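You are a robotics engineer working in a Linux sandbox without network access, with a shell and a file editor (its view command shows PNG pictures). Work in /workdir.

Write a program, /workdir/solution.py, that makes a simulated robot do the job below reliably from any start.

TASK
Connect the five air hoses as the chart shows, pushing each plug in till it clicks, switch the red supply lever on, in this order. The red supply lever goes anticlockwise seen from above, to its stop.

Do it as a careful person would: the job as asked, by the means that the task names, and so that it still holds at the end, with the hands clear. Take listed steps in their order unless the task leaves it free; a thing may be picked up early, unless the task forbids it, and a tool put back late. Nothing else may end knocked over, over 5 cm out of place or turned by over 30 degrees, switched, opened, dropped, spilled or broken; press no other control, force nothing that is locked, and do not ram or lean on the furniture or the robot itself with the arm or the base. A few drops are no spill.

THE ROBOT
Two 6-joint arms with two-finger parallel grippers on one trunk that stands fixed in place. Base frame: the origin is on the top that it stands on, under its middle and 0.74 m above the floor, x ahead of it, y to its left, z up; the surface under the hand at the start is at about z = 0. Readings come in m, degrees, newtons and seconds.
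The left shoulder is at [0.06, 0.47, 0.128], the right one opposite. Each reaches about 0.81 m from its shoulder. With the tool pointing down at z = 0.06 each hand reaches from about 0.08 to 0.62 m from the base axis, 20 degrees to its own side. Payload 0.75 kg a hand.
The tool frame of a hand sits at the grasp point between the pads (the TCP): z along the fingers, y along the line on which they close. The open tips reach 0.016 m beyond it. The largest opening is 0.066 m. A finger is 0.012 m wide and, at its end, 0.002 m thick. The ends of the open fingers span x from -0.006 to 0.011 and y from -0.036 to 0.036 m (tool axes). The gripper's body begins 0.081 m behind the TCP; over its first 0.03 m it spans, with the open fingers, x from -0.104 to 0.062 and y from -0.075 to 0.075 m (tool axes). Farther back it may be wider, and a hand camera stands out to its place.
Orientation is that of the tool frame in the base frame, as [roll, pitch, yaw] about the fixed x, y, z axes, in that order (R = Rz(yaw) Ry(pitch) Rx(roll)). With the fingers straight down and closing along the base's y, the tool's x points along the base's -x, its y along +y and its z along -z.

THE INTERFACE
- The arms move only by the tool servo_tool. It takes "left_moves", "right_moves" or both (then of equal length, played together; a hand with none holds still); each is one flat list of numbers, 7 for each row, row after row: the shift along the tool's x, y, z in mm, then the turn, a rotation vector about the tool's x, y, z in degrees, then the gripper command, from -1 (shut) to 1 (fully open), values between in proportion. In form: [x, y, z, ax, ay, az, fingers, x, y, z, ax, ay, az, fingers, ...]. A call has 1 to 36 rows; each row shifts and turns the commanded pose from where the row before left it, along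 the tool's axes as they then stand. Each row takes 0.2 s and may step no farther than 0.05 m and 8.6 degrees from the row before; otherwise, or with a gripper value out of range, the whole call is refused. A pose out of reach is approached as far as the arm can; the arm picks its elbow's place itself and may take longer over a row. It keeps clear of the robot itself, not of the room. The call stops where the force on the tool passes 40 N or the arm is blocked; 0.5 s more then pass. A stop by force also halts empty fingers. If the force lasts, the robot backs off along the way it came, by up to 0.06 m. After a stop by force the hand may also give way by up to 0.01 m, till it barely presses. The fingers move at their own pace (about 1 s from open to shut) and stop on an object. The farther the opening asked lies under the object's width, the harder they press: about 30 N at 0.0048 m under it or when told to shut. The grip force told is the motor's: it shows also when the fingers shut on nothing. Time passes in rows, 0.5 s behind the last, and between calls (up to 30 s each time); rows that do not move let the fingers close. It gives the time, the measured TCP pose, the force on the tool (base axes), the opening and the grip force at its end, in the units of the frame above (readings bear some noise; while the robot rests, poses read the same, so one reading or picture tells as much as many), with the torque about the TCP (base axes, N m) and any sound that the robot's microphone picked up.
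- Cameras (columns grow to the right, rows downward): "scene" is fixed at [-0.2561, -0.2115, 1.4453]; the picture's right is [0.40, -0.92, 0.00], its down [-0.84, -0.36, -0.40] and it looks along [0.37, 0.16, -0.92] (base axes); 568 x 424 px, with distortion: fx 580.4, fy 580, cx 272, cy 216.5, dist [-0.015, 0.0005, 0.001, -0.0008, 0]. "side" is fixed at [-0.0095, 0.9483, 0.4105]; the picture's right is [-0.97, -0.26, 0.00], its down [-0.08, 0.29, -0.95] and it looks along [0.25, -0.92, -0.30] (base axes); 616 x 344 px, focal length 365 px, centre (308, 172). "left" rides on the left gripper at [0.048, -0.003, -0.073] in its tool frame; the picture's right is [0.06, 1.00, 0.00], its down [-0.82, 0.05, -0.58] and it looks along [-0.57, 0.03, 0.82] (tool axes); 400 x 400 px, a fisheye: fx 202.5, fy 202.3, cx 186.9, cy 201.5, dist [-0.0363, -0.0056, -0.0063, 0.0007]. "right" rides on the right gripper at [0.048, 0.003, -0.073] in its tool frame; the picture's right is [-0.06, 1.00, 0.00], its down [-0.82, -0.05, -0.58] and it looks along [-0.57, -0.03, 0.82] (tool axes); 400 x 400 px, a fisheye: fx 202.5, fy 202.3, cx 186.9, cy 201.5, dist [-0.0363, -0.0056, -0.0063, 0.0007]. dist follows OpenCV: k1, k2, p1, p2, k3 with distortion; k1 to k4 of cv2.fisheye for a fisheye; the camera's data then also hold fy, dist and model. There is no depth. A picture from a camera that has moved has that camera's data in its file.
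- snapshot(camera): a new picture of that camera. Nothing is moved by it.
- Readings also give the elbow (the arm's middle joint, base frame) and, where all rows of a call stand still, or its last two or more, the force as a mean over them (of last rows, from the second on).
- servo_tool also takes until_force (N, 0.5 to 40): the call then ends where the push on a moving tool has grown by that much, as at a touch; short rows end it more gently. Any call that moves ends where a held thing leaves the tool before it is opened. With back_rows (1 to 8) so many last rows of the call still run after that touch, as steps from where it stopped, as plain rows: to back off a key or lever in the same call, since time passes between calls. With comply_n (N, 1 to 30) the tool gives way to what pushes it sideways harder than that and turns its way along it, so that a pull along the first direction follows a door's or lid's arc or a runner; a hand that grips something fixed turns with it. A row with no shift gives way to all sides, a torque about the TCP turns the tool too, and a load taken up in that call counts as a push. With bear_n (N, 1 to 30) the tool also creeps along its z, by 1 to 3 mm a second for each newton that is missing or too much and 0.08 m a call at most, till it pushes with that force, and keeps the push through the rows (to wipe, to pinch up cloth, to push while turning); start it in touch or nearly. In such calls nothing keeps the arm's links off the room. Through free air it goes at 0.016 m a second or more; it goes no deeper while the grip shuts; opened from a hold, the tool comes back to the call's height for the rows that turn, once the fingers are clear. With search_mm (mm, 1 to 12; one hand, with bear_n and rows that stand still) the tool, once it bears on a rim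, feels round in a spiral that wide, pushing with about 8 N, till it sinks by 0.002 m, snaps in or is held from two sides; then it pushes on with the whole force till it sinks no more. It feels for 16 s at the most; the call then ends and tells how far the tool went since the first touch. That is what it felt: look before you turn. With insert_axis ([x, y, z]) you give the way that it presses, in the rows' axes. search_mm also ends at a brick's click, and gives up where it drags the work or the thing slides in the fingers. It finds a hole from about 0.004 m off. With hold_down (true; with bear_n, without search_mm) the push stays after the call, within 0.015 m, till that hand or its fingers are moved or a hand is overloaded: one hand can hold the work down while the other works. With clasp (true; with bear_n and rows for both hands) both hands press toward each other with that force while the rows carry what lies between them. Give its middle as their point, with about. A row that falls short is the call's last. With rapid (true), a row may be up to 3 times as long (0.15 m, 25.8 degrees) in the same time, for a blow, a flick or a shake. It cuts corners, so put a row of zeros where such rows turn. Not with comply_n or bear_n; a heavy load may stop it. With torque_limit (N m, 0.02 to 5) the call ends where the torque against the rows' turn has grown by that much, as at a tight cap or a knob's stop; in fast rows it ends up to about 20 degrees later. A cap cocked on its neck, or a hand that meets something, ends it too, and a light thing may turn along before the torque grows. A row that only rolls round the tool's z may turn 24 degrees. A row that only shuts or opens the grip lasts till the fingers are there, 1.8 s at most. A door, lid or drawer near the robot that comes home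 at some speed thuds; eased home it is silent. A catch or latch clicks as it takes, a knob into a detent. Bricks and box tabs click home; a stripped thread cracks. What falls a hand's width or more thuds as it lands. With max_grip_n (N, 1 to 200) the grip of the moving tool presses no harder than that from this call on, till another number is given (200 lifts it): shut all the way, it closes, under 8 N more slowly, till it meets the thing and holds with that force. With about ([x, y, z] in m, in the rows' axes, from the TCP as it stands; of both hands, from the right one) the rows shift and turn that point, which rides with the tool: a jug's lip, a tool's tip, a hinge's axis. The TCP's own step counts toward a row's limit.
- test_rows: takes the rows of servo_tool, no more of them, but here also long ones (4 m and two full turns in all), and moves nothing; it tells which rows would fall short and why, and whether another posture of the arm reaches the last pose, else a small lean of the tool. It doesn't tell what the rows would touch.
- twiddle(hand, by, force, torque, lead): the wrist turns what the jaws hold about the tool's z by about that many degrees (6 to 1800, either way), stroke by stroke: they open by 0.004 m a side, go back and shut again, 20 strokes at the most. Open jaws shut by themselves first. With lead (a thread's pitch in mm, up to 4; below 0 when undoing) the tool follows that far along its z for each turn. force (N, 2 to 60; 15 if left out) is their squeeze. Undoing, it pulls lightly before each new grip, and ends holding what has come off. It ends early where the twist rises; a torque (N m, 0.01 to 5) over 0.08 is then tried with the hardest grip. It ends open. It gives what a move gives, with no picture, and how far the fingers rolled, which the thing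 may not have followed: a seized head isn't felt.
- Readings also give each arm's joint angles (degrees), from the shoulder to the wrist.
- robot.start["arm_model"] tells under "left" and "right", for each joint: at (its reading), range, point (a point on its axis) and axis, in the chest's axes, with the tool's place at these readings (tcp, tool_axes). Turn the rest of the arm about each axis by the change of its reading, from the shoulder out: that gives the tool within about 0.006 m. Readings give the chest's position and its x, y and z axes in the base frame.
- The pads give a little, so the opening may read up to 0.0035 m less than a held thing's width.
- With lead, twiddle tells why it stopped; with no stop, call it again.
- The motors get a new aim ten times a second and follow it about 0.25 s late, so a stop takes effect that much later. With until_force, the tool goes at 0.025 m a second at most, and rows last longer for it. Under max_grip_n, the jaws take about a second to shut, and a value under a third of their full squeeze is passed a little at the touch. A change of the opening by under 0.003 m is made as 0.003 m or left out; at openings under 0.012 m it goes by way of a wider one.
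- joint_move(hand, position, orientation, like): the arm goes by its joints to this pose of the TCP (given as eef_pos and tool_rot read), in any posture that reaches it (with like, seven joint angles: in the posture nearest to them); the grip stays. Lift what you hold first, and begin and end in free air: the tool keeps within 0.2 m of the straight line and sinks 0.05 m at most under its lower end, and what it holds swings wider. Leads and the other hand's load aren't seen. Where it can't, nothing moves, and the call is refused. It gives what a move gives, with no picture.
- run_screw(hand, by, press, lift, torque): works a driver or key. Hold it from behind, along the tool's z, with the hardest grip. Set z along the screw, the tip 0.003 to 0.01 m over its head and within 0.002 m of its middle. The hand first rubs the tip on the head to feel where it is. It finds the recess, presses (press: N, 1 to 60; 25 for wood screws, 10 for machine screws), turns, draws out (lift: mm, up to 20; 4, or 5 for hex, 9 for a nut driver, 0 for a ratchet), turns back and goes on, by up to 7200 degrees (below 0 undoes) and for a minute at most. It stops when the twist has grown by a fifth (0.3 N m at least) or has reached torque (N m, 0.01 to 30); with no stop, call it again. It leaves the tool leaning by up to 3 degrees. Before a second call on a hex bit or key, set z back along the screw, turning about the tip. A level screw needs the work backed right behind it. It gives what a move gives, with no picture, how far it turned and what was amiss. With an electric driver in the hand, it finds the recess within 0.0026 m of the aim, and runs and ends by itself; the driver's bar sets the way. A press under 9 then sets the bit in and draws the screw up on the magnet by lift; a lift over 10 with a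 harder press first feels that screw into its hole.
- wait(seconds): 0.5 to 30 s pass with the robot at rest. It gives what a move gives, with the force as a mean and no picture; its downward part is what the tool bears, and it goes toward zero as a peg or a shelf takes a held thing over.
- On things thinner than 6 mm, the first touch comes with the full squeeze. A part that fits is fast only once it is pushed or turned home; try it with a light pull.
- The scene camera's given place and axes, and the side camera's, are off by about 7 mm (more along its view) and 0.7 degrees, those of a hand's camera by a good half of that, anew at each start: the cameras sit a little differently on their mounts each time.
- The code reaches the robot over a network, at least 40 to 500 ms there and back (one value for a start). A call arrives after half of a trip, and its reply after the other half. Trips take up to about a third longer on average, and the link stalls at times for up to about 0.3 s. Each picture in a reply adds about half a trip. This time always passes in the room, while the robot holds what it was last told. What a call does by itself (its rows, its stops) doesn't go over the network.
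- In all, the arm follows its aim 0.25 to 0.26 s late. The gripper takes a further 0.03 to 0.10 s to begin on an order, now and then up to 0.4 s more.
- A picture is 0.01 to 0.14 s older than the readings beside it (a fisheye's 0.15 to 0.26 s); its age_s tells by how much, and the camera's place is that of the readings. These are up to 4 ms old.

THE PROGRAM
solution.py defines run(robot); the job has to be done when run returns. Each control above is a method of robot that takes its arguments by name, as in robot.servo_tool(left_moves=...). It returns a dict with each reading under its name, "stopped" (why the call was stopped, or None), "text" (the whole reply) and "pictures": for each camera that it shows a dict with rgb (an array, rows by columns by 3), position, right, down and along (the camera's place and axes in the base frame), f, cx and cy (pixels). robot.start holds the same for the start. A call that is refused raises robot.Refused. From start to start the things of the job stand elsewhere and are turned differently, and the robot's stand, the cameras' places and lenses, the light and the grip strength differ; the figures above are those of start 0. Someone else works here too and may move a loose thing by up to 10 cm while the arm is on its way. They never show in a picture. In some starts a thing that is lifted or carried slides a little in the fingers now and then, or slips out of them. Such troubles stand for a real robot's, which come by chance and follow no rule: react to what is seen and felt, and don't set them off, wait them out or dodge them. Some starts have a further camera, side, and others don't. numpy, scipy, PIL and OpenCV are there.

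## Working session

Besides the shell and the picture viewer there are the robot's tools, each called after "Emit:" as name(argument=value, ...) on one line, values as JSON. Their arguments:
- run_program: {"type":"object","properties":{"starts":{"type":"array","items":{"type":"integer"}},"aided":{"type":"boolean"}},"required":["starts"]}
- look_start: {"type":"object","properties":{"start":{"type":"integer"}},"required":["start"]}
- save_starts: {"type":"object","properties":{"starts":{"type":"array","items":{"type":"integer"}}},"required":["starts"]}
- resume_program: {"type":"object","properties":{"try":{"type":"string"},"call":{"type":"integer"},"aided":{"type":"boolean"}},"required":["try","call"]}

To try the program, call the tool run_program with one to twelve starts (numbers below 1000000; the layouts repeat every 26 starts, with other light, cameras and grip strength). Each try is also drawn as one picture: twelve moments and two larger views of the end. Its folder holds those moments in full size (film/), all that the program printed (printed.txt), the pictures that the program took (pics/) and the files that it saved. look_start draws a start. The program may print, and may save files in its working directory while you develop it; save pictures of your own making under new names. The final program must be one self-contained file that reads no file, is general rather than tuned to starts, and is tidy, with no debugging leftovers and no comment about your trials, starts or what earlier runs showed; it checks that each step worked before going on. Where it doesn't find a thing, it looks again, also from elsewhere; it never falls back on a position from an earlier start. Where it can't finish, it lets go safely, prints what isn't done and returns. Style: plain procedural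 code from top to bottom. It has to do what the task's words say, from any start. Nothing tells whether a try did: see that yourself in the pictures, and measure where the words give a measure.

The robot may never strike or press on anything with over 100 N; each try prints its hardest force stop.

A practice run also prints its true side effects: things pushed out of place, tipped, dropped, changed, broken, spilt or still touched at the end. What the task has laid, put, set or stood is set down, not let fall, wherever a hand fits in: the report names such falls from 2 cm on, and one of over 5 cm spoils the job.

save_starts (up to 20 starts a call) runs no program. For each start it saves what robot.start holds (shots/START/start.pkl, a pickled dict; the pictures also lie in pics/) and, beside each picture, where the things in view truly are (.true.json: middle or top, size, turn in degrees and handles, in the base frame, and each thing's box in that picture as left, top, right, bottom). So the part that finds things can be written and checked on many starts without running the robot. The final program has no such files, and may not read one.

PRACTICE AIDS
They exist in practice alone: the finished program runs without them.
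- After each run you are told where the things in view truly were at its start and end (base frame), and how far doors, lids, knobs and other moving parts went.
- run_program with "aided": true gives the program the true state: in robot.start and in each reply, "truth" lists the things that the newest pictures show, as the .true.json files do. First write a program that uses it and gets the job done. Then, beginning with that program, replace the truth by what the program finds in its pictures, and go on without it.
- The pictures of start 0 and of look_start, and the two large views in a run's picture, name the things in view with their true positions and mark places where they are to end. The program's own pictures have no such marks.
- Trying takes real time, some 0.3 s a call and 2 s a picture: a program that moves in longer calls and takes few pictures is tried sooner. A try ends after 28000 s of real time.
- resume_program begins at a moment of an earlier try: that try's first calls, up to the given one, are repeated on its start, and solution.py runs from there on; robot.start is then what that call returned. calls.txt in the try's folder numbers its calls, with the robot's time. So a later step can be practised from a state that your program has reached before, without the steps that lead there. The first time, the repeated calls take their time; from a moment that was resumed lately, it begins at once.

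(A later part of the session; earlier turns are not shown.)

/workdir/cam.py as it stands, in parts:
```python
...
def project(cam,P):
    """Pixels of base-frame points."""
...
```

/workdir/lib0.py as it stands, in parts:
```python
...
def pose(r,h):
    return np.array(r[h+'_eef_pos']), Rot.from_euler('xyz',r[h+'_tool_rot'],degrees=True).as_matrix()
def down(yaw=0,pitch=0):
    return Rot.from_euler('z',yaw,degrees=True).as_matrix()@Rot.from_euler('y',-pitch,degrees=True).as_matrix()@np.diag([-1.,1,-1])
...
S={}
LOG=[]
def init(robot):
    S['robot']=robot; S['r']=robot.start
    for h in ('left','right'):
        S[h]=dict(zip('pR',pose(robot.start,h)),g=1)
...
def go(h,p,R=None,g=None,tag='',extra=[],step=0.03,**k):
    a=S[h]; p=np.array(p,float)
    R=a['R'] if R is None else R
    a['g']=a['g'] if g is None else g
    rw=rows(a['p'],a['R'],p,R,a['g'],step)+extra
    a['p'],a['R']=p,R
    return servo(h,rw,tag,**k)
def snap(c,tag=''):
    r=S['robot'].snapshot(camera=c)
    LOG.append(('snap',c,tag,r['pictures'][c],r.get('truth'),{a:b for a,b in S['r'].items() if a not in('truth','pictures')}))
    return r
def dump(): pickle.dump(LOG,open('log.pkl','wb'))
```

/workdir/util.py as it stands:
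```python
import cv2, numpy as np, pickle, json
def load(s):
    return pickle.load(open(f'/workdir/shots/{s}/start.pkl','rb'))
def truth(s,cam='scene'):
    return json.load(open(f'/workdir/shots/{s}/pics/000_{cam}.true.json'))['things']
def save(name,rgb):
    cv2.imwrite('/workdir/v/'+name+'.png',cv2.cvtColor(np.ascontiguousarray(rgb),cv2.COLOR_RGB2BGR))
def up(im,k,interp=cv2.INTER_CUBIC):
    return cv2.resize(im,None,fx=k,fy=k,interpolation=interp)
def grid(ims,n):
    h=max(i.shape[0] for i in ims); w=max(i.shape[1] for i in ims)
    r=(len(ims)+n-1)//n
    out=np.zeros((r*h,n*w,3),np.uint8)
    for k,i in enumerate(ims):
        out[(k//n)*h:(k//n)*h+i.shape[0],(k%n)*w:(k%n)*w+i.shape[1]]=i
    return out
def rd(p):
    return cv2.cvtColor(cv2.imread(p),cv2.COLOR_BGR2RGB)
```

View /workdir/v/a.png

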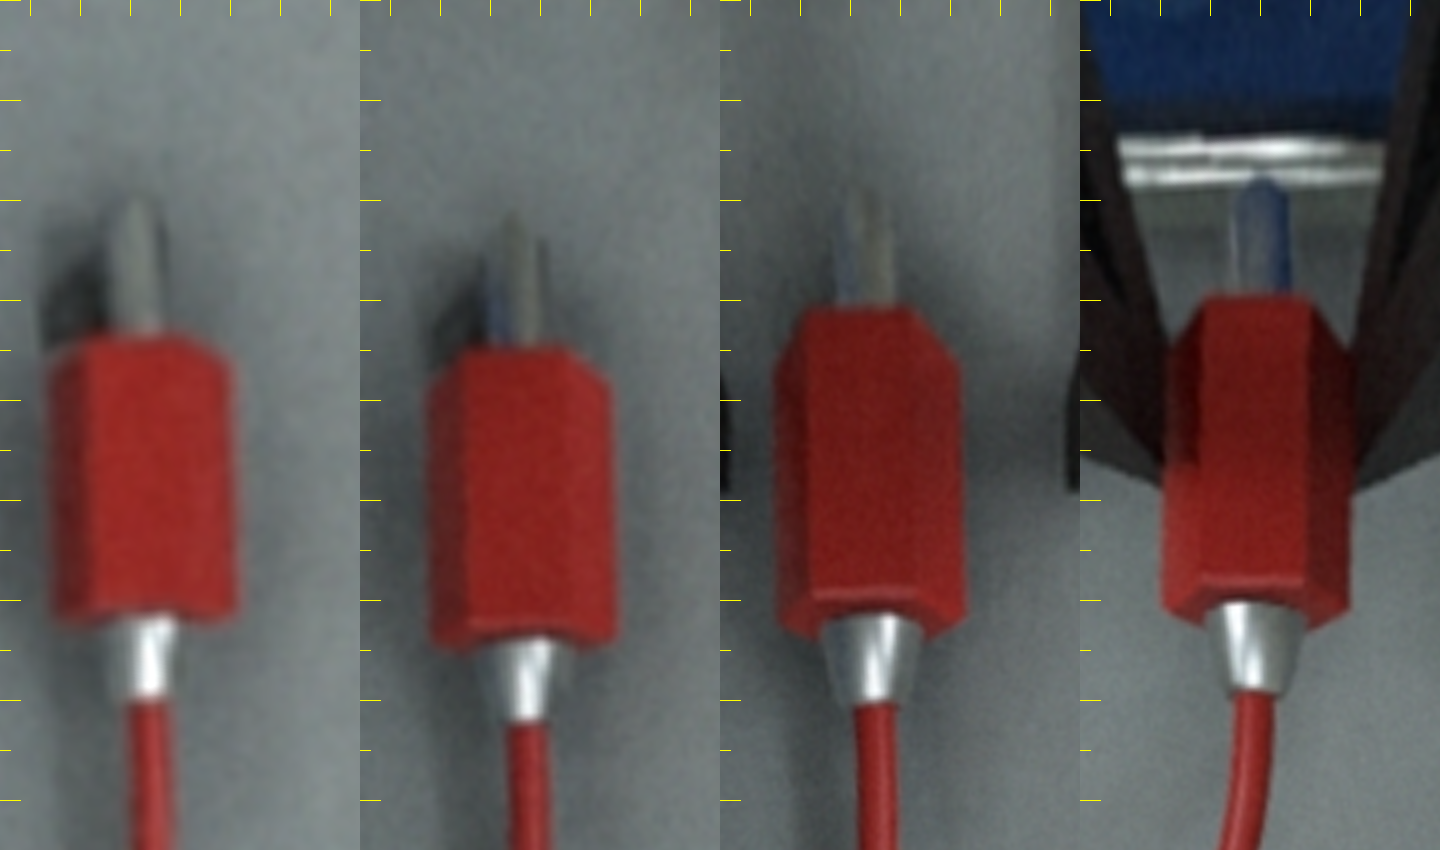

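```bash
cd /workdir; tail -8 runs/005_start1/calls.txt; cat > exp.py <<'E'
Z=lambda g:[0,0,0,0,0,0,g]
def hole(c,P):
    a,b=np.meshgrid(np.arange(-0.02,0.02,0.00025),np.arange(-0.02,0.02,0.00025))
    uv=project(c,P+np.stack([0*a,-a,-b],-1)).astype(np.float32)
    im=cv2.remap(c['rgb'],uv[...,0],uv[...,1],cv2.INTER_CUBIC).astype(np.float32)
    r=np.hypot(*np.mgrid[-26:27,-26:27])*0.25
    T=np.where(r<3,0,1).astype(np.float32); M=(r<6).astype(np.float32)
    m=cv2.matchTemplate(im[...,2]-im[...,0],T,cv2.TM_CCOEFF_NORMED,mask=M)
    m=np.nan_to_num(m,0,0,0)
    j=np.unravel_index(m.argmax(),m.shape)
    return P+[0,-a[j[0]+26,j[1]+26],-b[j[0]+26,j[1]+26]],m.max()
def pl(r): return [t for t in r['truth'] if t['name']=='red hose plug' and t['centre'][2]>0.02][0]
def run(robot):
    init(robot) if 'left_eef_pos' in robot.start else None
    h='left'
    S[h].update(p=np.array([0.33,0.07,0.048]),R=down(),g=-1)
    cmd=np.array([0.335,0.07,0.048])
    for it in range(4):
        go(h,cmd-[0.035,0,0]); r=go(h,cmd,extra=Z(-1),tag='pre',step=0.012)
        s=snap(h,'pre'); c=dict(s['pictures'][h]); c['position']=c['position']+0.005*c['along']
        p,R=pose(r,h); tip=p+R@[-0.021,0,0.008]
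        H,sc=hole(c,np.array([0.3685,0.072,0.048]))
        print('tip',tip,'hole',H,sc,pl(s))
        e=H-tip; e[0]=0
        if np.linalg.norm(e)<0.0006: break
        cmd=cmd+e
    for k in range(10):
        r=go(h,S[h]['p']+[0.004,0,0],tag='push',extra=Z(-1)); s=snap(h,'push'); print(pl(s), [l for l in r['text'].split('\n') if 'click' in l or 'sound' in l])
        if r['left_ft_force'][0]<-30: break
    dump()
E
cat lib0.py cam.py exp.py > solution.py
```

```text
18 22.4 s servo_tool
19 22.6 s snapshot
20 22.8 s snapshot
21 24.2 s servo_tool
22 24.4 s snapshot
23 24.6 s snapshot
24 24.9 s snapshot
25 25.1 s snapshot
```

Emit:
resume_program(try="005_start1", call=21, aided=true)

```text
start 1: the program ran to its end; ended at 49 s after 32 calls; force stops 0; side effects: red hose b is still touched; picture: runs/006_start1/film.png
truly, at the start (base frame, m): green air hose middle [0.351, 0.288, 0.003]; green hose plug middle [0.354, 0.471, 0.008], turned 94.0 degrees; green hose plug middle [0.347, 0.105, 0.008], turned 37.0 degrees; blue air hose middle [0.082, -0.136, 0.003]; blue hose plug middle [0.098, 0.047, 0.008], turned 62.0 degrees; blue hose plug middle [0.066, -0.318, 0.008], turned 32.0 degrees; yellow air hose middle [0.212, 0.14, 0.003]; yellow hose plug middle [0.205, 0.323, 0.008], turned 49.0 degrees; yellow hose plug middle [0.219, -0.043, 0.008], turned 62.0 degrees; red air hose middle [0.315, 0.219, 0.003]; red hose plug middle [0.316, 0.402, 0.008], turned 59.0 degrees; red hose plug middle [0.314, 0.036, 0.008], turned 44.0 degrees; black air hose middle [0.228, -0.188, 0.003]; black hose plug middle [0.167, -0.015, 0.008], turned 114.0 degrees; black hose plug middle [0.289, -0.36, 0.008], turned 57.0 degrees; red supply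 lever middle [0.419, 0.155, 0.09], turned to 0.0 degrees (shut 0.0, open 90.0)
truly, at the end (base frame, m): green air hose middle [0.351, 0.288, 0.003]; green hose plug middle [0.354, 0.471, 0.008], turned 94.0 degrees; green hose plug middle [0.347, 0.105, 0.008], turned 37.0 degrees; blue air hose middle [0.082, -0.136, 0.003]; blue hose plug middle [0.098, 0.047, 0.008], turned 62.0 degrees; blue hose plug middle [0.066, -0.318, 0.008], turned 32.0 degrees; yellow air hose middle [0.212, 0.14, 0.003]; yellow hose plug middle [0.205, 0.323, 0.008], turned 49.0 degrees; yellow hose plug middle [0.219, -0.043, 0.008], turned 62.0 degrees; red air hose middle [0.265, 0.191, 0.017]; red hose plug middle [0.303, 0.357, 0.008], turned 159.0 degrees; red hose plug middle [0.347, 0.072, 0.046], turned -140.0 degrees; black air hose middle [0.228, -0.188, 0.003]; black hose plug middle [0.167, -0.015, 0.008], turned 114.0 degrees; black hose plug middle [0.289, -0.36, 0.008], turned 57.0 degrees; red supply lever middle [0.419, 0.155, 0.09], turned to 0.0 degrees (shut 0.0, open 90.0)
truly, parts that move: red supply lever turns from 0 (shut) to 90 (open) degrees: 0 at the start, 0 to 0 on the way, 0 at the end
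lug', 'centre': [0.329, 0.076, 0.05], 'size': [0.016, 0.018, 0.042], 'yaw': -118.0, 'tilt': 89, 'foot_top_z': [0.041, 0.058]}
push 36.4 [0.3378, 0.0799, 0.0572] [-179.9, 0.1, 179.8] [-5.8, 7.9, 0.1] 0.017 None []
{'name': 'red hose plug', 'centre': [0.333, 0.075, 0.049], 'size': [0.016, 0.018, 0.042], 'yaw': -119.0, 'tilt': 89, 'foot_top_z': [0.041, 0.058]} []
push 37.7 [0.3416, 0.0801, 0.0572] [-179.9, 0.1, 179.8] [-5.8, 7.8, 0.3] 0.017 None []
{'name': 'red hose plug', 'centre': [0.336, 0.075, 0.049], 'size': [0.016, 0.018, 0.042], 'yaw': -120.0, 'tilt': 89, 'foot_top_z': [0.04, 0.057]} []
push 39.0 [0.3456, 0.0804, 0.0567] [-179.9, 0.1, 179.8] [-5.9, 8.1, 0.0] 0.017 None []
{'name': 'red hose plug', 'centre': [0.34, 0.076, 0.049], 'size': [0.016, 0.018, 0.042], 'yaw': -118.0, 'tilt': 89, 'foot_top_z': [0.04, 0.057]} []
push 40.4 [0.3492, 0.0796, 0.0571] [-179.8, 0.1, 179.8] [-5.7, 8.1, -0.2] 0.017 None []
{'name': 'red hose plug', 'centre': [0.344, 0.075, 0.049], 'size': [0.016, 0.018, 0.042], 'yaw': -118.0, 'tilt': 89, 'foot_top_z': [0.04, 0.058]} []
push 41.8 [0.3512, 0.0794, 0.0572] [-179.9, 0.0, 179.5] [-6.8, 8.2, 0.6] 0.017 None []
{'name': 'red hose plug', 'centre': [0.346, 0.075, 0.049], 'size': [0.016, 0.018, 0.042], 'yaw': -121.0, 'tilt': 89, 'foot_top_z': [0.04, 0.058]} []
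push 43.1 [0.3515, 0.078, 0.0563] [-180.0, -0.4, 179.3] [-8.6, 9.1, -0.4] 0.017 None []
{'name': 'red hose plug', 'centre': [0.346, 0.074, 0.048], 'size': [0.016, 0.018, 0.042], 'yaw': -130.0, 'tilt': 89, 'foot_top_z': [0.039, 0.057]} []
push 44.4 [0.3515, 0.0775, 0.0554] [179.8, -0.6, 179.1] [-12.1, 9.2, -1.0] 0.017 None []
{'name': 'red hose plug', 'centre': [0.346, 0.073, 0.047], 'size': [0.016, 0.018, 0.042], 'yaw': -138.0, 'tilt': 88, 'foot_top_z': [0.038, 0.056]} []
push 45.8 [0.3519, 0.0769, 0.0546] [179.3, -1.2, 179.2] [-16.2, 15.3, 1.1] 0.017 None []
{'name': 'red hose plug', 'centre': [0.347, 0.073, 0.047], 'size': [0.016, 0.018, 0.042], 'yaw': -155.0, 'tilt': 88, 'foot_top_z': [0.038, 0.056]} []
push 47.1 [0.352, 0.0766, 0.0547] [179.0, -1.6, 179.1] [-18.9, 17.9, 1.6] 0.017 None []
{'name': 'red hose plug', 'centre': [0.347, 0.073, 0.047], 'size': [0.016, 0.018, 0.042], 'yaw': -164.0, 'tilt': 87, 'foot_top_z': [0.038, 0.056]} []
push 48.5 [0.3523, 0.0761, 0.0542] [178.6, -2.0, 179.2] [-22.6, 21.0, 4.2] 0.017 None []
{'name': 'red hose plug', 'centre': [0.347, 0.072, 0.046], 'size': [0.016, 0.018, 0.042], 'yaw': -140.0, 'tilt': 89, 'foot_top_z': [0.038, 0.055]} []
```

```bash
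cd /workdir; head -8 runs/006_start1/printed.txt | cut -c1-220; python3 -c "
from util import *
L=pickle.load(open('runs/006_start1/log.pkl','rb'))
P=[(255*(l[3]['rgb'][::-1,::-1]/255.)**0.75).astype(np.uint8) for l in L if l[0]=='snap' and l[1] in ('left','right')]
print(len(P))
c=lambda p:up(p[100:290,170:260],3)
save('a',grid([c(P[i]) for i in (-11,-8,-7,-6,-1)],5))
"
```

```text
pre 26.6 [0.3352, 0.0703, 0.0509] [-179.9, 0.2, 179.7] [-6.4, 8.0, -1.3] 0.017 None []
tip [0.35622744 0.07017594 0.04297336] hole [0.3685  0.0795  0.04875] 0.74610627 {'name': 'red hose plug', 'centre': [0.33, 0.066, 0.043], 'size': [0.016, 0.018, 0.042], 'yaw': -119.0, 'tilt': 89, 'foot_top_z': [0.034, 0
pre 29.4 [0.3345, 0.0789, 0.0573] [-179.9, 0.2, 179.8] [-6.0, 8.1, 0.1] 0.017 None []
tip [0.35552762 0.07881264 0.04937336] hole [0.3685 0.08   0.049 ] 0.77199215 {'name': 'red hose plug', 'centre': [0.329, 0.074, 0.049], 'size': [0.016, 0.018, 0.042], 'yaw': -118.0, 'tilt': 89, 'foot_top_z': [0.041, 0.0
pre 32.2 [0.3338, 0.0794, 0.056] [-179.8, 0.2, 179.8] [-5.5, 7.8, 0.0] 0.017 None []
tip [0.35482757 0.07929867 0.0480734 ] hole [0.3685 0.08   0.049 ] 0.7688472 {'name': 'red hose plug', 'centre': [0.329, 0.075, 0.048], 'size': [0.016, 0.018, 0.042], 'yaw': -117.0, 'tilt': 89, 'foot_top_z': [0.039, 0.05
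pre 35.1 [0.3342, 0.0803, 0.0578] [-179.8, 0.2, 179.8] [-6.0, 7.6, -0.1] 0.017 None []
tip [0.35522757 0.08019867 0.0498734 ] hole [0.3685 0.08   0.049 ] 0.76664835 {'name': 'red hose plug', 'centre': [0.329, 0.076, 0.05], 'size': [0.016, 0.018, 0.042], 'yaw': -118.0, 'tilt': 89, 'foot_top_z': [0.041, 0.05
14
```

View /workdir/v/a.png

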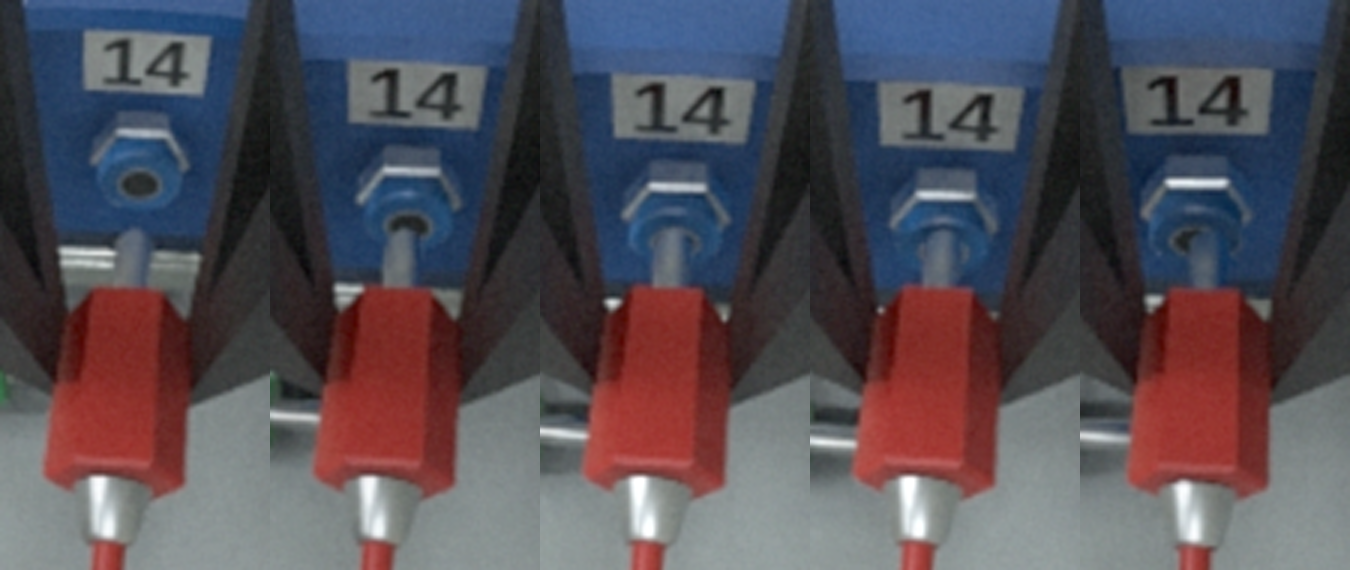

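```bash
cd /workdir; cat > kin.py <<'E'
import numpy as np
from scipy.spatial.transform import Rotation as Rot
JOINTS=[0,1,3,4,5,6]
def arm_model(start,h):
    m=start['arm_model'][h]
    c=np.array(start['chest position'])
    return dict(at=np.radians(m['at'])[JOINTS],point=np.array(m['point'])[JOINTS]+c,axis=np.array(m['axis'])[JOINTS],
        tcp=np.array(m['tcp'])+c,R=np.array(m['tool_axes']).T,range=np.radians(m['range'])[JOINTS])
def fk(m,q):
    R,t=np.eye(3),np.zeros(3); pts=[];axs=[]
    for a,p,d in zip(m['axis'],m['point'],q-m['at']):
        pts.append(R@p+t); axs.append(R@a)
        Q=Rot.from_rotvec(a/np.linalg.norm(a)*d).as_matrix()
        t=R@(p-Q@p)+t; R=R@Q
    tcp=R@m['tcp']+t
    J=np.vstack([np.cross(axs,tcp-np.array(pts)).T,np.array(axs).T])
    return tcp,R@m['R'],J
def ik(m,p,R,q):
    for _ in range(20):
        a,Q,J=fk(m,q)
        e=np.r_[p-a,Rot.from_matrix(R@Q.T).as_rotvec()]
        q=q+np.linalg.solve(J.T@J+1e-8*np.eye(6),J.T@e)
    return q
E
cat > t2.py <<'E'
from util import *; from kin import *
from lib0 import pose
st=load(1)
np.set_printoptions(precision=2,suppress=True,linewidth=200)
D={'left':[],'right':[]}
for run in ('004','006'):
  for l in pickle.load(open(f'runs/{run}_start1/log.pkl','rb')):
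    if l[0]!='servo': continue
    h=l[1]; m=arm_model(st,h); r=l[5]
    q0=np.radians(r[h+'_joint angles'])[JOINTS]
    p,R=pose(r,h); q=ik(m,p,R,q0); qc=ik(m,l[3],l[4],q)
    J=fk(m,q)[2]; tau=-J.T@np.r_[r[h+'_ft_force'],r[h+'_torque']]
    D[h].append((np.degrees(qc-q),tau,run))
    if l[2] in('push','sv'): print(h[0],l[2],np.degrees(q-q0),np.degrees(qc-q),tau)
for h in D:
    e=np.array([d[0] for d in D[h]]); t=np.array([d[1] for d in D[h]])
    for j in range(6):
        A=np.c_[np.radians(e[:,j]),np.ones(len(e))]; s=np.linalg.lstsq(A,t[:,j],rcond=None)[0]
        print(h,j,s,np.std(A@s-t[:,j]).round(3),np.std(t[:,j]).round(3))
E
python3 t2.py
```

```text
l sv [-0.01  0.07 -0.11 -0.03  0.07 -0.07] [-0.07  0.21  0.21 -0.34  0.1   0.33] [-0.16  0.83  1.07  0.05  0.01  0.06]
l sv [-0.11 -0.02 -0.01 -0.01  0.01 -0.07] [ 0.29  0.6  -0.55 -0.36  0.22  0.48] [ 0.31 -0.49 -2.32  0.12 -1.02 -0.01]
l sv [-0.06  0.05 -0.06  0.05  0.02 -0.03] [ 0.17  0.32 -0.32 -0.22  0.23  0.28] [ 0.2  -0.25 -2.07  0.03 -1.08 -0.01]
l sv [-0.01 -0.02 -0.01  0.05 -0.   -0.12] [ 0.21  0.46 -0.53 -0.12  0.25  0.25] [ 0.26 -0.64 -2.42  0.02 -1.29 -0.01]
l sv [0.01 0.01 0.   0.04 0.02 0.06] [-0.01  0.2  -0.28 -0.    0.07 -0.01] [-0.05 -1.04 -3.41 -0.12 -2.18 -0.02]
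l sv [-0.04  0.   -0.03  0.    0.04  0.02] [-0.23 -0.98 -0.06  0.03  0.46 -0.33] [-0.06 -0.38  2.51 -0.07  2.23 -0.04]
l sv [-0.    0.04 -0.01  0.04 -0.02 -0.06] [-0.06 -0.55  0.06 -0.01 -0.08  0.04] [-0.23 -0.3   2.42 -0.06  1.65 -0.02]
r sv [ 0.04  0.06  0.02  0.02 -0.02  0.07] [ 0.26  0.32  0.04  0.51 -0.28  0.07] [ 0.08  0.97  0.89  0.1  -0.21  0.03]
r sv [ 0.03  0.03  0.05  0.04 -0.07 -0.06] [ 0.42 -0.12 -0.39  0.5   0.21  0.25] [-0.2  -0.39 -2.43 -0.11 -1.17  0.01]
r sv [ 0.07 -0.02 -0.03 -0.02 -0.03  0.07] [ 0.19 -0.39 -0.05  0.56 -0.07  0.13] [ 0.16 -0.31 -2.26 -0.   -1.17 -0.03]
r sv [-0.03  0.01  0.   -0.03 -0.04  0.09] [ 0.17 -0.37  0.2   0.47 -0.38  0.21] [ 0.19 -0.54 -2.91 -0.02 -1.77 -0.01]
r sv [ 0.02  0.06 -0.04  0.08  0.05 -0.03] [ 0.02 -0.47  0.14  0.47 -0.33  0.22] [ 0.12 -1.14 -3.48 -0.06 -2.35  0.01]
r sv [-0.05  0.06 -0.03  0.08  0.04 -0.03] [-0.24 -1.61  0.33  0.46  0.02 -0.2 ] [ 0.01  0.06  3.24 -0.02  2.7  -0.06]
l push [ 0.03  0.07 -0.03  0.01  0.06 -0.02] [-0.22  0.22  0.21  0.02 -0.29 -0.03] [-0.1  -0.48 -2.79  0.08 -1.8   0.03]
l push [-0.06  0.05 -0.09  0.01  0.03 -0.  ] [-0.22  0.28  0.11  0.02 -0.25 -0.03] [-0.09 -0.36 -2.68  0.07 -1.75  0.03]
l push [-0.06  0.08 -0.02  0.01  0.04 -0.01] [-0.2   0.29 -0.01  0.02 -0.14 -0.01] [-0.02 -0.51 -2.82  0.08 -1.8   0.04]
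l push [-0.07  0.03 -0.07  0.08  0.06 -0.04] [-0.27  0.29  0.06 -0.04 -0.13 -0.05] [ 0.1  -0.56 -2.79  0.14 -1.73  0.02]
l push [ 0.04  0.08 -0.08 -0.1   0.07 -0.03] [-0.46  0.41 -0.12 -0.06 -0.21  0.06] [-0.27 -0.26 -2.8   0.   -1.92  0.  ]
l push [ 0.01  0.   -0.01 -0.03 -0.01 -0.05] [-0.8   0.35 -0.2  -0.34 -0.39  0.01] [-0.74 -0.86 -3.59 -0.23 -2.26  0.02]
l push [ 0.03 -0.07  0.01  0.01 -0.07 -0.05] [-1.19  0.49 -0.64 -0.37 -0.38 -0.17] [-2.07 -1.37 -4.45 -0.72 -2.74  0.  ]
l push [-0.04  0.04  0.05  0.08  0.04  0.03] [-1.49  0.26 -0.42 -0.55 -1.13 -0.51] [-1.81 -0.91 -6.02 -0.63 -4.23 -0.09]
l push [-0.08  0.03 -0.04  0.01  0.02 -0.05] [-1.81  0.37 -0.59 -0.68 -1.55 -0.69] [-2.1  -0.96 -6.97 -0.75 -5.   -0.11]
l push [-0.   -0.04  0.04 -0.01 -0.03  0.  ] [-2.14  0.33 -0.64 -0.75 -2.02 -1.1 ] [-2.61 -0.03 -7.57 -0.97 -5.94 -0.15]
left 0 [70.29  0.  ] 0.225 0.644
left 1 [-5.24 -0.35] 0.434 0.437
left 2 [295.62  -0.83] 1.763 2.535
left 3 [44.63  0.05] 0.194 0.245
left 4 [113.9   -0.17] 1.542 1.768
left 5 [ 6.12 -0.01] 0.03 0.042
right 0 [-5.39  0.05] 0.128 0.129
right 1 [19.99  0.13] 0.651 0.678
right 2 [312.03  -1.2 ] 1.982 2.418
right 3 [-14.29   0.11] 0.067 0.068
right 4 [194.3    0.04] 1.358 1.579
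right 5 [ 5.98 -0.02] 0.023 0.028
```

```bash
cd /workdir; tail -12 runs/006_start1/calls.txt | head -3;  sed -n 28,36p runs/006_start1/calls.txt; cat > exp.py <<'E'
Z=lambda g:[0,0,0,0,0,0,g]
K=np.array([75,300,330,78,130,10.])
def pl(r): 
    t=[t for t in r['truth'] if t['name']=='red hose plug' and t['centre'][2]>0.02][0]; return t['centre'],t['tilt']
def run(robot):
    init(robot)
    h='left'
    m=pickle.load(open('/workdir/m1.pkl','rb'))
    S[h].update(p=np.array([0.33,0.07,0.048]),R=down(),g=-1)
    cmd=np.array([0.335,0.0803,0.0528])
    go(h,cmd-[0.035,0,0]); r=go(h,cmd,extra=Z(-1),tag='pre',step=0.012)
    for k in range(5):
        r=go(h,S[h]['p']+[0.004,0,0],tag='fw',extra=Z(-1)); s=snap(h,'push'); print(pl(s))
    p0,R0=S[h]['p'].copy(),S[h]['R'].copy()
    q=ik(m,p0,R0,np.radians(r[h+'_joint angles'])[JOINTS]); J=fk(m,q)[2]
    for k in range(1,11):
        F=np.array([3.*k,0,0]); T=np.cross(R0@[-0.021,0,0.008],F)
        d=J@((J.T@np.r_[F,T])/K)
        p,R=pose(S['r'],h)
        if k==1: pm=p
        r=go(h,p0+d[:3]+[p[0]-pm[0],0,0],Rot.from_rotvec(d[3:]).as_matrix()@R0,tag='F%d'%(3*k),extra=Z(-1)); s=snap(h,'push'); print(pl(s),np.round(d,3),r[h+'_torque'])
        ex=[l for l in r['text'].split('\n') if not l.startswith(('left','right','chest','time'))]
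        if ex: print(ex,[k for k in r if not k.startswith(('left','right'))])
    dump()
E
python3 -c "
from util import *; from kin import *
pickle.dump(arm_model(load(1),'left'),open('m1.pkl','wb'))"
cat lib0.py cam.py kin.py exp.py > solution.py
```

```text
42 41.8 s servo_tool
43 41.9 s snapshot
44 43.1 s servo_tool
28 30.8 s servo_tool
29 32.2 s servo_tool
30 32.4 s snapshot
31 33.6 s servo_tool
32 35.1 s servo_tool
33 35.2 s snapshot
34 36.4 s servo_tool
35 36.6 s snapshot
36 37.7 s servo_tool
```

Emit:
resume_program(try="005_start1", call=21, aided=true)

```text
start 1: the program ran to its end; ended at 47 s after 32 calls; force stops 1, the hardest at 40 N; side effects: red hose b is still touched; picture: runs/007_start1/film.png
truly, at the start (base frame, m): green air hose middle [0.351, 0.288, 0.003]; green hose plug middle [0.354, 0.471, 0.008], turned 94.0 degrees; green hose plug middle [0.347, 0.105, 0.008], turned 37.0 degrees; blue air hose middle [0.082, -0.136, 0.003]; blue hose plug middle [0.098, 0.047, 0.008], turned 62.0 degrees; blue hose plug middle [0.066, -0.318, 0.008], turned 32.0 degrees; yellow air hose middle [0.212, 0.14, 0.003]; yellow hose plug middle [0.205, 0.323, 0.008], turned 49.0 degrees; yellow hose plug middle [0.219, -0.043, 0.008], turned 62.0 degrees; red air hose middle [0.315, 0.219, 0.003]; red hose plug middle [0.316, 0.402, 0.008], turned 59.0 degrees; red hose plug middle [0.314, 0.036, 0.008], turned 44.0 degrees; black air hose middle [0.228, -0.188, 0.003]; black hose plug middle [0.167, -0.015, 0.008], turned 114.0 degrees; black hose plug middle [0.289, -0.36, 0.008], turned 57.0 degrees; red supply lever middle [0.419, 0.155, 0.09], turned to 0.0 degrees (shut 0.0, open 90.0)
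truly, at the end (base frame, m): green air hose middle [0.351, 0.288, 0.003]; green hose plug middle [0.354, 0.471, 0.008], turned 94.0 degrees; green hose plug middle [0.347, 0.105, 0.008], turned 37.0 degrees; blue air hose middle [0.082, -0.136, 0.003]; blue hose plug middle [0.098, 0.047, 0.008], turned 62.0 degrees; blue hose plug middle [0.066, -0.318, 0.008], turned 32.0 degrees; yellow air hose middle [0.212, 0.14, 0.003]; yellow hose plug middle [0.205, 0.323, 0.008], turned 49.0 degrees; yellow hose plug middle [0.219, -0.043, 0.008], turned 62.0 degrees; red air hose middle [0.273, 0.189, 0.017]; red hose plug middle [0.303, 0.357, 0.008], turned 161.0 degrees; red hose plug middle [0.361, 0.074, 0.046], turned -146.0 degrees; black air hose middle [0.228, -0.188, 0.003]; black hose plug middle [0.167, -0.015, 0.008], turned 114.0 degrees; black hose plug middle [0.289, -0.36, 0.008], turned 57.0 degrees; red supply lever middle [0.419, 0.155, 0.09], turned to 0.0 degrees (shut 0.0, open 90.0)
truly, parts that move: red supply lever turns from 0 (shut) to 90 (open) degrees: 0 at the start, 0 to 0 on the way, 0 at the end
-0.02]
F6 35.9 [0.3547, 0.0791, 0.0536] [179.9, -0.2, -180.0] [-9.9, 6.5, -2.2] 0.017 None []
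([0.35, 0.075, 0.046], 89) [ 0.015  0.009  0.001 -0.001 -0.015  0.027] [0.09, 0.06, -0.01]
F9 37.3 [0.3568, 0.0789, 0.0537] [179.8, -0.2, 179.9] [-15.0, 9.6, -2.0] 0.017 None []
([0.352, 0.075, 0.046], 89) [ 0.023  0.013  0.002 -0.002 -0.023  0.041] [-0.13, -0.07, 0.01]
F12 38.6 [0.3601, 0.0789, 0.0535] [-180.0, 0.1, 179.9] [-16.3, 6.8, -1.6] 0.017 None []
([0.355, 0.075, 0.045], 89) [ 0.031  0.018  0.003 -0.003 -0.03   0.054] [-0.1, -0.15, -0.04]
F15 39.9 [0.3615, 0.0783, 0.0535] [-180.0, 0.0, -179.8] [-22.8, 11.9, -0.7] 0.017 None []
([0.357, 0.074, 0.045], 89) [ 0.038  0.022  0.004 -0.003 -0.038  0.068] [-0.12, 0.01, 0.05]
F18 41.2 [0.3631, 0.0779, 0.0536] [179.7, -0.4, -179.8] [-26.8, 13.5, 1.0] 0.017 None []
([0.358, 0.074, 0.045], 89) [ 0.046  0.026  0.004 -0.004 -0.045  0.081] [-0.12, 0.07, 0.11]
F21 42.6 [0.3657, 0.0777, 0.0534] [179.6, -0.3, -178.6] [-30.9, 13.6, -1.1] 0.017 None []
([0.361, 0.074, 0.045], 89) [ 0.054  0.031  0.005 -0.005 -0.053  0.095] [-0.12, -0.52, 0.3]
['heard: snap'] ['stopped', 'text', 'time', 'chest position', 'chest axes', 'heard', 'truth', 'pictures']
F24 44.0 [0.3663, 0.0784, 0.0535] [179.3, -0.4, -178.1] [0.4, -1.0, 0.7] 0.017 stopped in row 2 (left hand): the force on the tool passed its limit at 40 N (the readings are from after the stop); the commanded pose is now the measured one []
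([0.361, 0.074, 0.045], 88) [ 0.061  0.035  0.006 -0.005 -0.061  0.109] [-0.05, 0.04, 0.02]
['stops so far: 1, the hardest at 40 N', 'stopped in row 2 (left hand): the force on the tool passed its limit at 40 N (the readings are from after the stop); the commanded pose is now the measured one'] ['stopped', 'text', 'time', 'chest position', 'chest axes', 'stops so far', 'stopped in row 2 (left hand)', 'truth', 'pictures']
F27 45.5 [0.3662, 0.0783, 0.0536] [179.1, -0.6, -178.2] [-7.5, 5.7, 1.7] 0.017 None []
([0.361, 0.074, 0.046], 88) [ 0.069  0.039  0.007 -0.006 -0.068  0.122] [-0.08, -0.34, 0.05]
['stops so far: 1, the hardest at 40 N'] ['stopped', 'text', 'time', 'chest position', 'chest axes', 'stops so far', 'truth', 'pictures']
F30 46.9 [0.3662, 0.0781, 0.0536] [179.2, -0.6, -178.2] [-11.6, 7.9, 2.8] 0.017 None []
([0.361, 0.074, 0.046], 88) [ 0.077  0.044  0.007 -0.007 -0.076  0.136] [-0.16, -0.41, 0.0]
['stops so far: 1, the hardest at 40 N'] ['stopped', 'text', 'time', 'chest position', 'chest axes', 'stops so far', 'truth', 'pictures']
```

```bash
cd /workdir; head -14 runs/007_start1/printed.txt | cut -c1-160; python3 -c "
from util import *
L=pickle.load(open('runs/007_start1/log.pkl','rb'))
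P=[(255*(l[3]['rgb'][::-1,::-1]/255.)**0.75).astype(np.uint8) for l in L if l[0]=='snap' and l[1] in ('left','right')]
c=lambda p:up(p[100:290,170:260],3)
save('a',grid([c(P[i]) for i in (3,5,7,10,11)],5))
"
```

```text
pre 26.8 [0.3353, 0.0805, 0.0555] [-179.8, 0.2, 179.9] [-6.1, 7.7, -1.4] 0.017 None []
fw 27.8 [0.338, 0.0794, 0.0558] [-179.9, 0.1, 179.8] [-5.5, 7.7, -1.3] 0.017 None []
([0.333, 0.075, 0.048], 89)
fw 29.2 [0.3419, 0.0798, 0.0563] [-179.9, 0.1, 179.8] [-6.6, 7.8, -0.4] 0.017 None []
([0.337, 0.075, 0.048], 89)
fw 30.6 [0.3458, 0.0801, 0.0565] [-179.9, 0.1, 179.8] [-5.6, 7.5, -0.7] 0.017 None []
([0.341, 0.076, 0.049], 89)
fw 31.9 [0.3496, 0.0796, 0.0556] [-179.8, 0.1, 179.8] [-6.0, 8.5, -0.6] 0.017 None []
([0.344, 0.075, 0.048], 89)
fw 33.2 [0.3517, 0.0787, 0.0557] [-179.9, 0.0, 179.6] [-7.6, 7.8, -1.0] 0.017 None []
([0.347, 0.074, 0.048], 89)
F3 34.6 [0.3524, 0.0787, 0.055] [179.9, -0.1, 179.7] [-9.5, 7.6, -1.1] 0.017 None []
([0.347, 0.074, 0.047], 89) [ 0.008  0.004  0.001 -0.001 -0.008  0.014] [-0.14, -0.14, -0.02]
F6 35.9 [0.3547, 0.0791, 0.0536] [179.9, -0.2, -180.0] [-9.9, 6.5, -2.2] 0.017 None []
```

View /workdir/v/a.png

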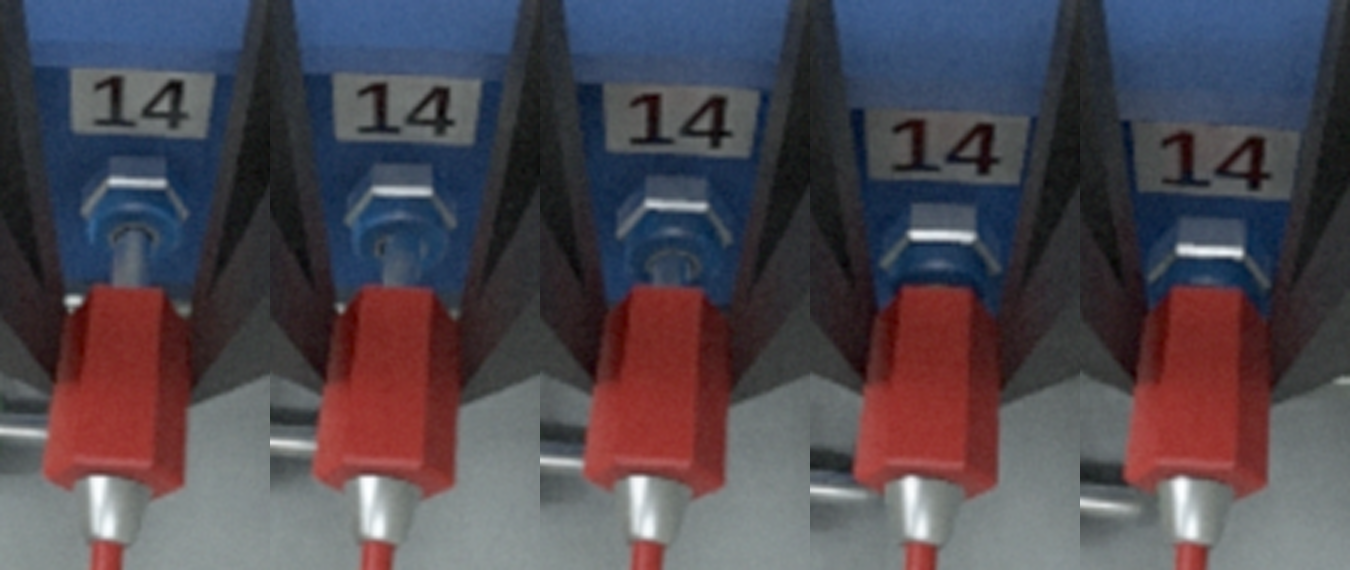

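```bash
cd /workdir; cat > exp.py <<'E'
Z=lambda g:[0,0,0,0,0,0,g]
def run(robot):
    init(robot)
    LOG.append(('start',{k:v for k,v in robot.start.items()}))
    for h,s in (('left',1),('right',-1)):
        go(h,[0.25,0.42*s,0.3],down())
    for h,s in (('left',1),('right',-1)):
        go(h,[0.2,0.22*s,0.3],down(),extra=Z(1)); snap(h,'over')
        for y in (0.3,0.2,0.1,0.02):
            go(h,[0.27,y*s,0.07],down(),extra=Z(1)); snap(h,'rail')
        for y in (0.05,0.22):
            go(h,[0.28,y*s,0.15],down(),extra=Z(1)); snap(h,'rail')
        for x,y,yaws in ((0.22,0.05,(-120,-60,0,60,120)),(0.22,0.25,(100,50,-10,-70,-130,-180)),(0.28,0.42,(-140,-90,-40))):
            for w in yaws:
                go(h,[x,y*s,0.18],down(w*s),extra=Z(1)); snap(h,'yaw')
        go(h,[0.25,0.42*s,0.3],down())
    snap('scene','clear')
    dump()
E
cat lib0.py exp.py > solution.py
```

```text
(no output)
```

Emit:
run_program(starts=[0,3,6,16], aided=true)

```text
start 0: the program ran to its end; ended at 110 s after 89 calls; force stops 0; side effects: none; picture: runs/008_start0/film.png
truly, at the start (base frame, m): green air hose middle [0.302, 0.149, 0.003]; green hose plug middle [0.281, 0.33, 0.008], turned 100.0 degrees; green hose plug middle [0.316, -0.033, 0.008], turned -90.0 degrees; blue air hose middle [0.259, -0.111, 0.007]; blue hose plug middle [0.277, 0.071, 0.008], turned 177.0 degrees; blue hose plug middle [0.215, -0.289, 0.008], turned -14.0 degrees; yellow air hose middle [0.125, 0.202, 0.003]; yellow hose plug middle [0.167, 0.38, 0.008], turned 33.0 degrees; yellow hose plug middle [0.083, 0.023, 0.008], turned 47.0 degrees; red air hose middle [0.266, 0.301, 0.003]; red hose plug middle [0.271, 0.484, 0.008], turned 57.0 degrees; red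 hose plug middle [0.261, 0.119, 0.008], turned 42.0 degrees; black air hose middle [0.265, -0.135, 0.003]; black hose plug middle [0.25, 0.046, 0.008], turned 128.0 degrees; black hose plug middle [0.284, -0.315, 0.008], turned 79.0 degrees; red supply lever middle [0.419, 0.155, 0.09], turned to 0.0 degrees (shut 0.0, open 90.0)
truly, at the end (base frame, m): green air hose middle [0.302, 0.149, 0.003]; green hose plug middle [0.281, 0.33, 0.008], turned 100.0 degrees; green hose plug middle [0.316, -0.033, 0.008], turned -90.0 degrees; blue air hose middle [0.259, -0.111, 0.007]; blue hose plug middle [0.277, 0.071, 0.008], turned 177.0 degrees; blue hose plug middle [0.215, -0.289, 0.008], turned -14.0 degrees; yellow air hose middle [0.125, 0.202, 0.003]; yellow hose plug middle [0.167, 0.38, 0.008], turned 33.0 degrees; yellow hose plug middle [0.083, 0.023, 0.008], turned 47.0 degrees; red air hose middle [0.266, 0.301, 0.003]; red hose plug middle [0.271, 0.484, 0.008], turned 57.0 degrees; red hose plug middle [0.261, 0.119, 0.008], turned 42.0 degrees; black air hose middle [0.265, -0.135, 0.003]; black hose plug middle [0.25, 0.046, 0.008], turned 128.0 degrees; black hose plug middle [0.284, -0.315, 0.008], turned 79.0 degrees; red supply lever middle [0.419, 0.155, 0.09], turned to 0.0 degrees (shut 0.0, open 90.0)
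truly, parts that move: red supply lever turns from 0 (shut) to 90 (open) degrees: 0 at the start, 0 to 0 on the way, 0 at the end

start 3: the program ran to its end; ended at 135 s after 89 calls; force stops 0; side effects: none; picture: runs/008_start3/film.png
truly, at the start (base frame, m): green air hose middle [0.271, 0.136, 0.003]; green hose plug middle [0.253, 0.318, 0.008], turned 107.0 degrees; green hose plug middle [0.28, -0.046, 0.008], turned 48.0 degrees; blue air hose middle [0.285, -0.288, 0.003]; blue hose plug middle [0.261, -0.106, 0.008], turned 75.0 degrees; blue hose plug middle [0.31, -0.469, 0.008], turned 45.0 degrees; yellow air hose middle [0.133, 0.109, 0.003]; yellow hose plug middle [0.113, 0.289, 0.008], turned 140.0 degrees; yellow hose plug middle [0.202, -0.058, 0.008], turned -156.0 degrees; red air hose middle [0.274, 0.296, 0.003]; red hose plug middle [0.256, 0.478, 0.008], turned 62.0 degrees; red hose plug middle [0.291, 0.114, 0.008], turned 41.0 degrees; black air hose middle [0.146, -0.182, 0.009]; black hose plug middle [0.223, -0.02, 0.009], turned 58.0 degrees; black hose plug middle [0.108, -0.36, 0.008], turned -3.0 degrees; red supply lever middle [0.369, 0.105, 0.09], turned to 0.0 degrees (shut 0.0, open 90.0)
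truly, at the end (base frame, m): green air hose middle [0.271, 0.136, 0.003]; green hose plug middle [0.253, 0.318, 0.008], turned 107.0 degrees; green hose plug middle [0.28, -0.046, 0.008], turned 48.0 degrees; blue air hose middle [0.285, -0.288, 0.003]; blue hose plug middle [0.261, -0.106, 0.008], turned 75.0 degrees; blue hose plug middle [0.31, -0.469, 0.008], turned 45.0 degrees; yellow air hose middle [0.133, 0.109, 0.003]; yellow hose plug middle [0.113, 0.289, 0.008], turned 140.0 degrees; yellow hose plug middle [0.202, -0.058, 0.008], turned -156.0 degrees; red air hose middle [0.274, 0.296, 0.003]; red hose plug middle [0.256, 0.478, 0.008], turned 62.0 degrees; red hose plug middle [0.291, 0.114, 0.008], turned 41.0 degrees; black air hose middle [0.146, -0.182, 0.009]; black hose plug middle [0.223, -0.02, 0.009], turned 58.0 degrees; black hose plug middle [0.108, -0.36, 0.008], turned -3.0 degrees; red supply lever middle [0.369, 0.105, 0.09], turned to 0.0 degrees (shut 0.0, open 90.0)
truly, parts that move: red supply lever turns from 0 (shut) to 90 (open) degrees: 0 at the start, 0 to 0 on the way, 0 at the end

start 6: the program ran to its end; ended at 109 s after 89 calls; force stops 0; side effects: none; picture: runs/008_start6/film.png
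truly, at the start (base frame, m): green air hose middle [0.359, 0.319, 0.003]; green hose plug middle [0.398, 0.498, 0.008], turned 83.0 degrees; green hose plug middle [0.321, 0.14, 0.008], turned 25.0 degrees; blue air hose middle [0.136, -0.186, 0.003]; blue hose plug middle [0.112, -0.005, 0.008], turned 74.0 degrees; blue hose plug middle [0.16, -0.367, 0.008], turned 44.0 degrees; yellow air hose middle [0.233, 0.291, 0.003]; yellow hose plug middle [0.287, 0.466, 0.008], turned 29.0 degrees; yellow hose plug middle [0.18, 0.116, 0.008], turned 43.0 degrees; red air hose middle [0.272, 0.174, 0.003]; red hose plug middle [0.327, 0.348, 0.008], turned 42.0 degrees; red hose plug middle [0.216, 0.0, 0.008], turned 27.0 degrees; black air hose middle [0.291, -0.153, 0.003]; black hose plug middle [0.333, 0.025, 0.008], turned 82.0 degrees; black hose plug middle [0.248, -0.331, 0.008], turned 24.0 degrees; red supply lever middle [0.419, 0.155, 0.09], turned to 0.0 degrees (shut 0.0, open 90.0)
truly, at the end (base frame, m): green air hose middle [0.359, 0.319, 0.003]; green hose plug middle [0.398, 0.498, 0.008], turned 83.0 degrees; green hose plug middle [0.321, 0.14, 0.008], turned 25.0 degrees; blue air hose middle [0.136, -0.186, 0.003]; blue hose plug middle [0.112, -0.005, 0.008], turned 74.0 degrees; blue hose plug middle [0.16, -0.367, 0.008], turned 44.0 degrees; yellow air hose middle [0.233, 0.291, 0.003]; yellow hose plug middle [0.287, 0.466, 0.008], turned 29.0 degrees; yellow hose plug middle [0.18, 0.116, 0.008], turned 43.0 degrees; red air hose middle [0.272, 0.174, 0.003]; red hose plug middle [0.327, 0.348, 0.008], turned 42.0 degrees; red hose plug middle [0.216, 0.0, 0.008], turned 27.0 degrees; black air hose middle [0.291, -0.153, 0.003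]; black hose plug middle [0.333, 0.025, 0.008], turned 82.0 degrees; black hose plug middle [0.248, -0.331, 0.008], turned 24.0 degrees; red supply lever middle [0.419, 0.155, 0.09], turned to 0.0 degrees (shut 0.0, open 90.0)
truly, parts that move: red supply lever turns from 0 (shut) to 90 (open) degrees: 0 at the start, 0 to 0 on the way, 0 at the end

start 16: the program ran to its end; ended at 110 s after 89 calls; force stops 0; side effects: none; picture: runs/008_start16/film.png
truly, at the start (base frame, m): green air hose middle [0.283, 0.159, 0.003]; green hose plug middle [0.269, 0.342, 0.008], turned -137.0 degrees; green hose plug middle [0.268, -0.021, 0.008], turned -72.0 degrees; blue air hose middle [0.119, -0.149, 0.003]; blue hose plug middle [0.176, 0.022, 0.008], turned 102.0 degrees; blue hose plug middle [0.093, -0.33, 0.008], turned 12.0 degrees; yellow air hose middle [0.131, 0.126, 0.003]; yellow hose plug middle [0.141, 0.308, 0.008], turned -6.0 degrees; yellow hose plug middle [0.105, -0.055, 0.008], turned -158.0 degrees; red air hose middle [0.233, 0.255, 0.003]; red hose plug middle [0.225, 0.438, 0.008], turned 62.0 degrees; red hose plug middle [0.24, 0.073, 0.008], turned 47.0 degrees; black air hose middle [0.318, -0.109, 0.003]; black hose plug middle [0.311, 0.074, 0.008], turned -137.0 degrees; black hose plug middle [0.333, -0.292, 0.008], turned -25.0 degrees; red supply lever middle [0.419, 0.155, 0.09], turned to 0.0 degrees (shut 0.0, open 90.0)
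truly, at the end (base frame, m): green air hose middle [0.283, 0.159, 0.003]; green hose plug middle [0.269, 0.342, 0.008], turned -137.0 degrees; green hose plug middle [0.268, -0.021, 0.008], turned -72.0 degrees; blue air hose middle [0.119, -0.149, 0.003]; blue hose plug middle [0.176, 0.022, 0.008], turned 102.0 degrees; blue hose plug middle [0.093, -0.33, 0.008], turned 12.0 degrees; yellow air hose middle [0.131, 0.126, 0.003]; yellow hose plug middle [0.141, 0.308, 0.008], turned -6.0 degrees; yellow hose plug middle [0.105, -0.055, 0.008], turned -158.0 degrees; red air hose middle [0.233, 0.255, 0.003]; red hose plug middle [0.225, 0.438, 0.008], turned 62.0 degrees; red hose plug middle [0.24, 0.073, 0.008], turned 47.0 degrees; black air hose middle [0.318, -0.109, 0.003]; black hose plug middle [0.311, 0.074, 0.008], turned -137.0 degrees; black hose plug middle [0.333, -0.292, 0.008], turned -25.0 degrees; red supply lever middle [0.419, 0.155, 0.09], turned to 0.0 degrees (shut 0.0, open 90.0)
truly, parts that move: red supply lever turns from 0 (shut) to 90 (open) degrees: 0 at the start, 0 to 0 on the way, 0 at the end
```

```bash
cd /workdir; cat > t3.py <<'E'
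from util import *; from cam import *
import collections
# colour statistics of plugs against the bench, scene + wrist start pictures
D=collections.defaultdict(list)
for s in range(26):
    st=load(s)
    for cn in ('scene','left','right'):
        c=st['pictures'][cn]; im=c['rgb'].astype(float)
        for t in truth(s,cn):
            if 'plug' not in t['name'] or 'box' not in t: continue
            l,tp,r,b=t['box']; u,v=(l+r)//2,(tp+b)//2
            if r-l<10 or min(u,v)<25 or u>im.shape[1]-25 or v>im.shape[0]-25: continue
            bg=np.median(im[v-24:v+25,u-24:u+25].reshape(-1,3),0)
            w=cv2.blur(im[v-6:v+7,u-6:u+7],(3,3)).reshape(-1,3)
            if bg.min()<50: continue
            d=np.linalg.norm(w/bg-1,axis=1); p=w[d.argmax()]
            D[t['name']].append(np.r_[p/bg,bg])
np.set_printoptions(precision=2,suppress=True)
for k,v in D.items():
    v=np.array(v); print(k,len(v)); print(np.percentile(v,[10,50,90],axis=0))
E
python3 t3.py; python3 -c "
from util import *; from cam import *
L=pickle.load(open('runs/008_start3/log.pkl','rb'))
S=[l for l in L if l[0]=='snap' and l[2]=='over']
X,Y=np.meshgrid(np.arange(0.55,-0.05,-0.001),np.arange(0.65,-0.65,-0.001),indexing='ij')
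ims=[]
for l in S:
    uv=project(l[3],np.stack([X,Y,0*X+0.008],-1)).astype(np.float32)
    ims.append(cv2.remap(l[3]['rgb'],uv[...,0],uv[...,1],cv2.INTER_LINEAR))
save('a',grid(ims,1))
"
```

```text
green hose plug 122
[[  0.31   0.52   0.38  87.1   91.2   88.1 ]
 [  0.38   0.67   0.47 111.   117.   113.5 ]
 [  0.5    0.94   0.54 135.9  144.   143.9 ]]
blue hose plug 97
[[  0.24   0.35   0.43  85.6   89.    85.  ]
 [  0.3    0.5    0.79  99.   105.   102.  ]
 [  0.41   0.64   1.19 125.8  132.8  130.  ]]
yellow hose plug 111
[[  0.46   0.41   0.19  91.    96.    86.  ]
 [  1.4    1.11   0.28 117.   122.   114.  ]
 [  1.58   1.26   0.44 139.   144.   144.  ]]
red hose plug 113
[[  0.59   0.28   0.25  96.2   99.    92.6 ]
 [  0.98   0.33   0.3  117.   121.   115.  ]
 [  1.29   0.42   0.41 141.8  147.8  145.8 ]]
black hose plug 125
[[  0.21   0.22   0.22  85.    87.4   85.4 ]
 [  0.26   0.26   0.26 101.   107.   102.  ]
 [  0.32   0.32   0.32 124.6  131.   126.6 ]]
```

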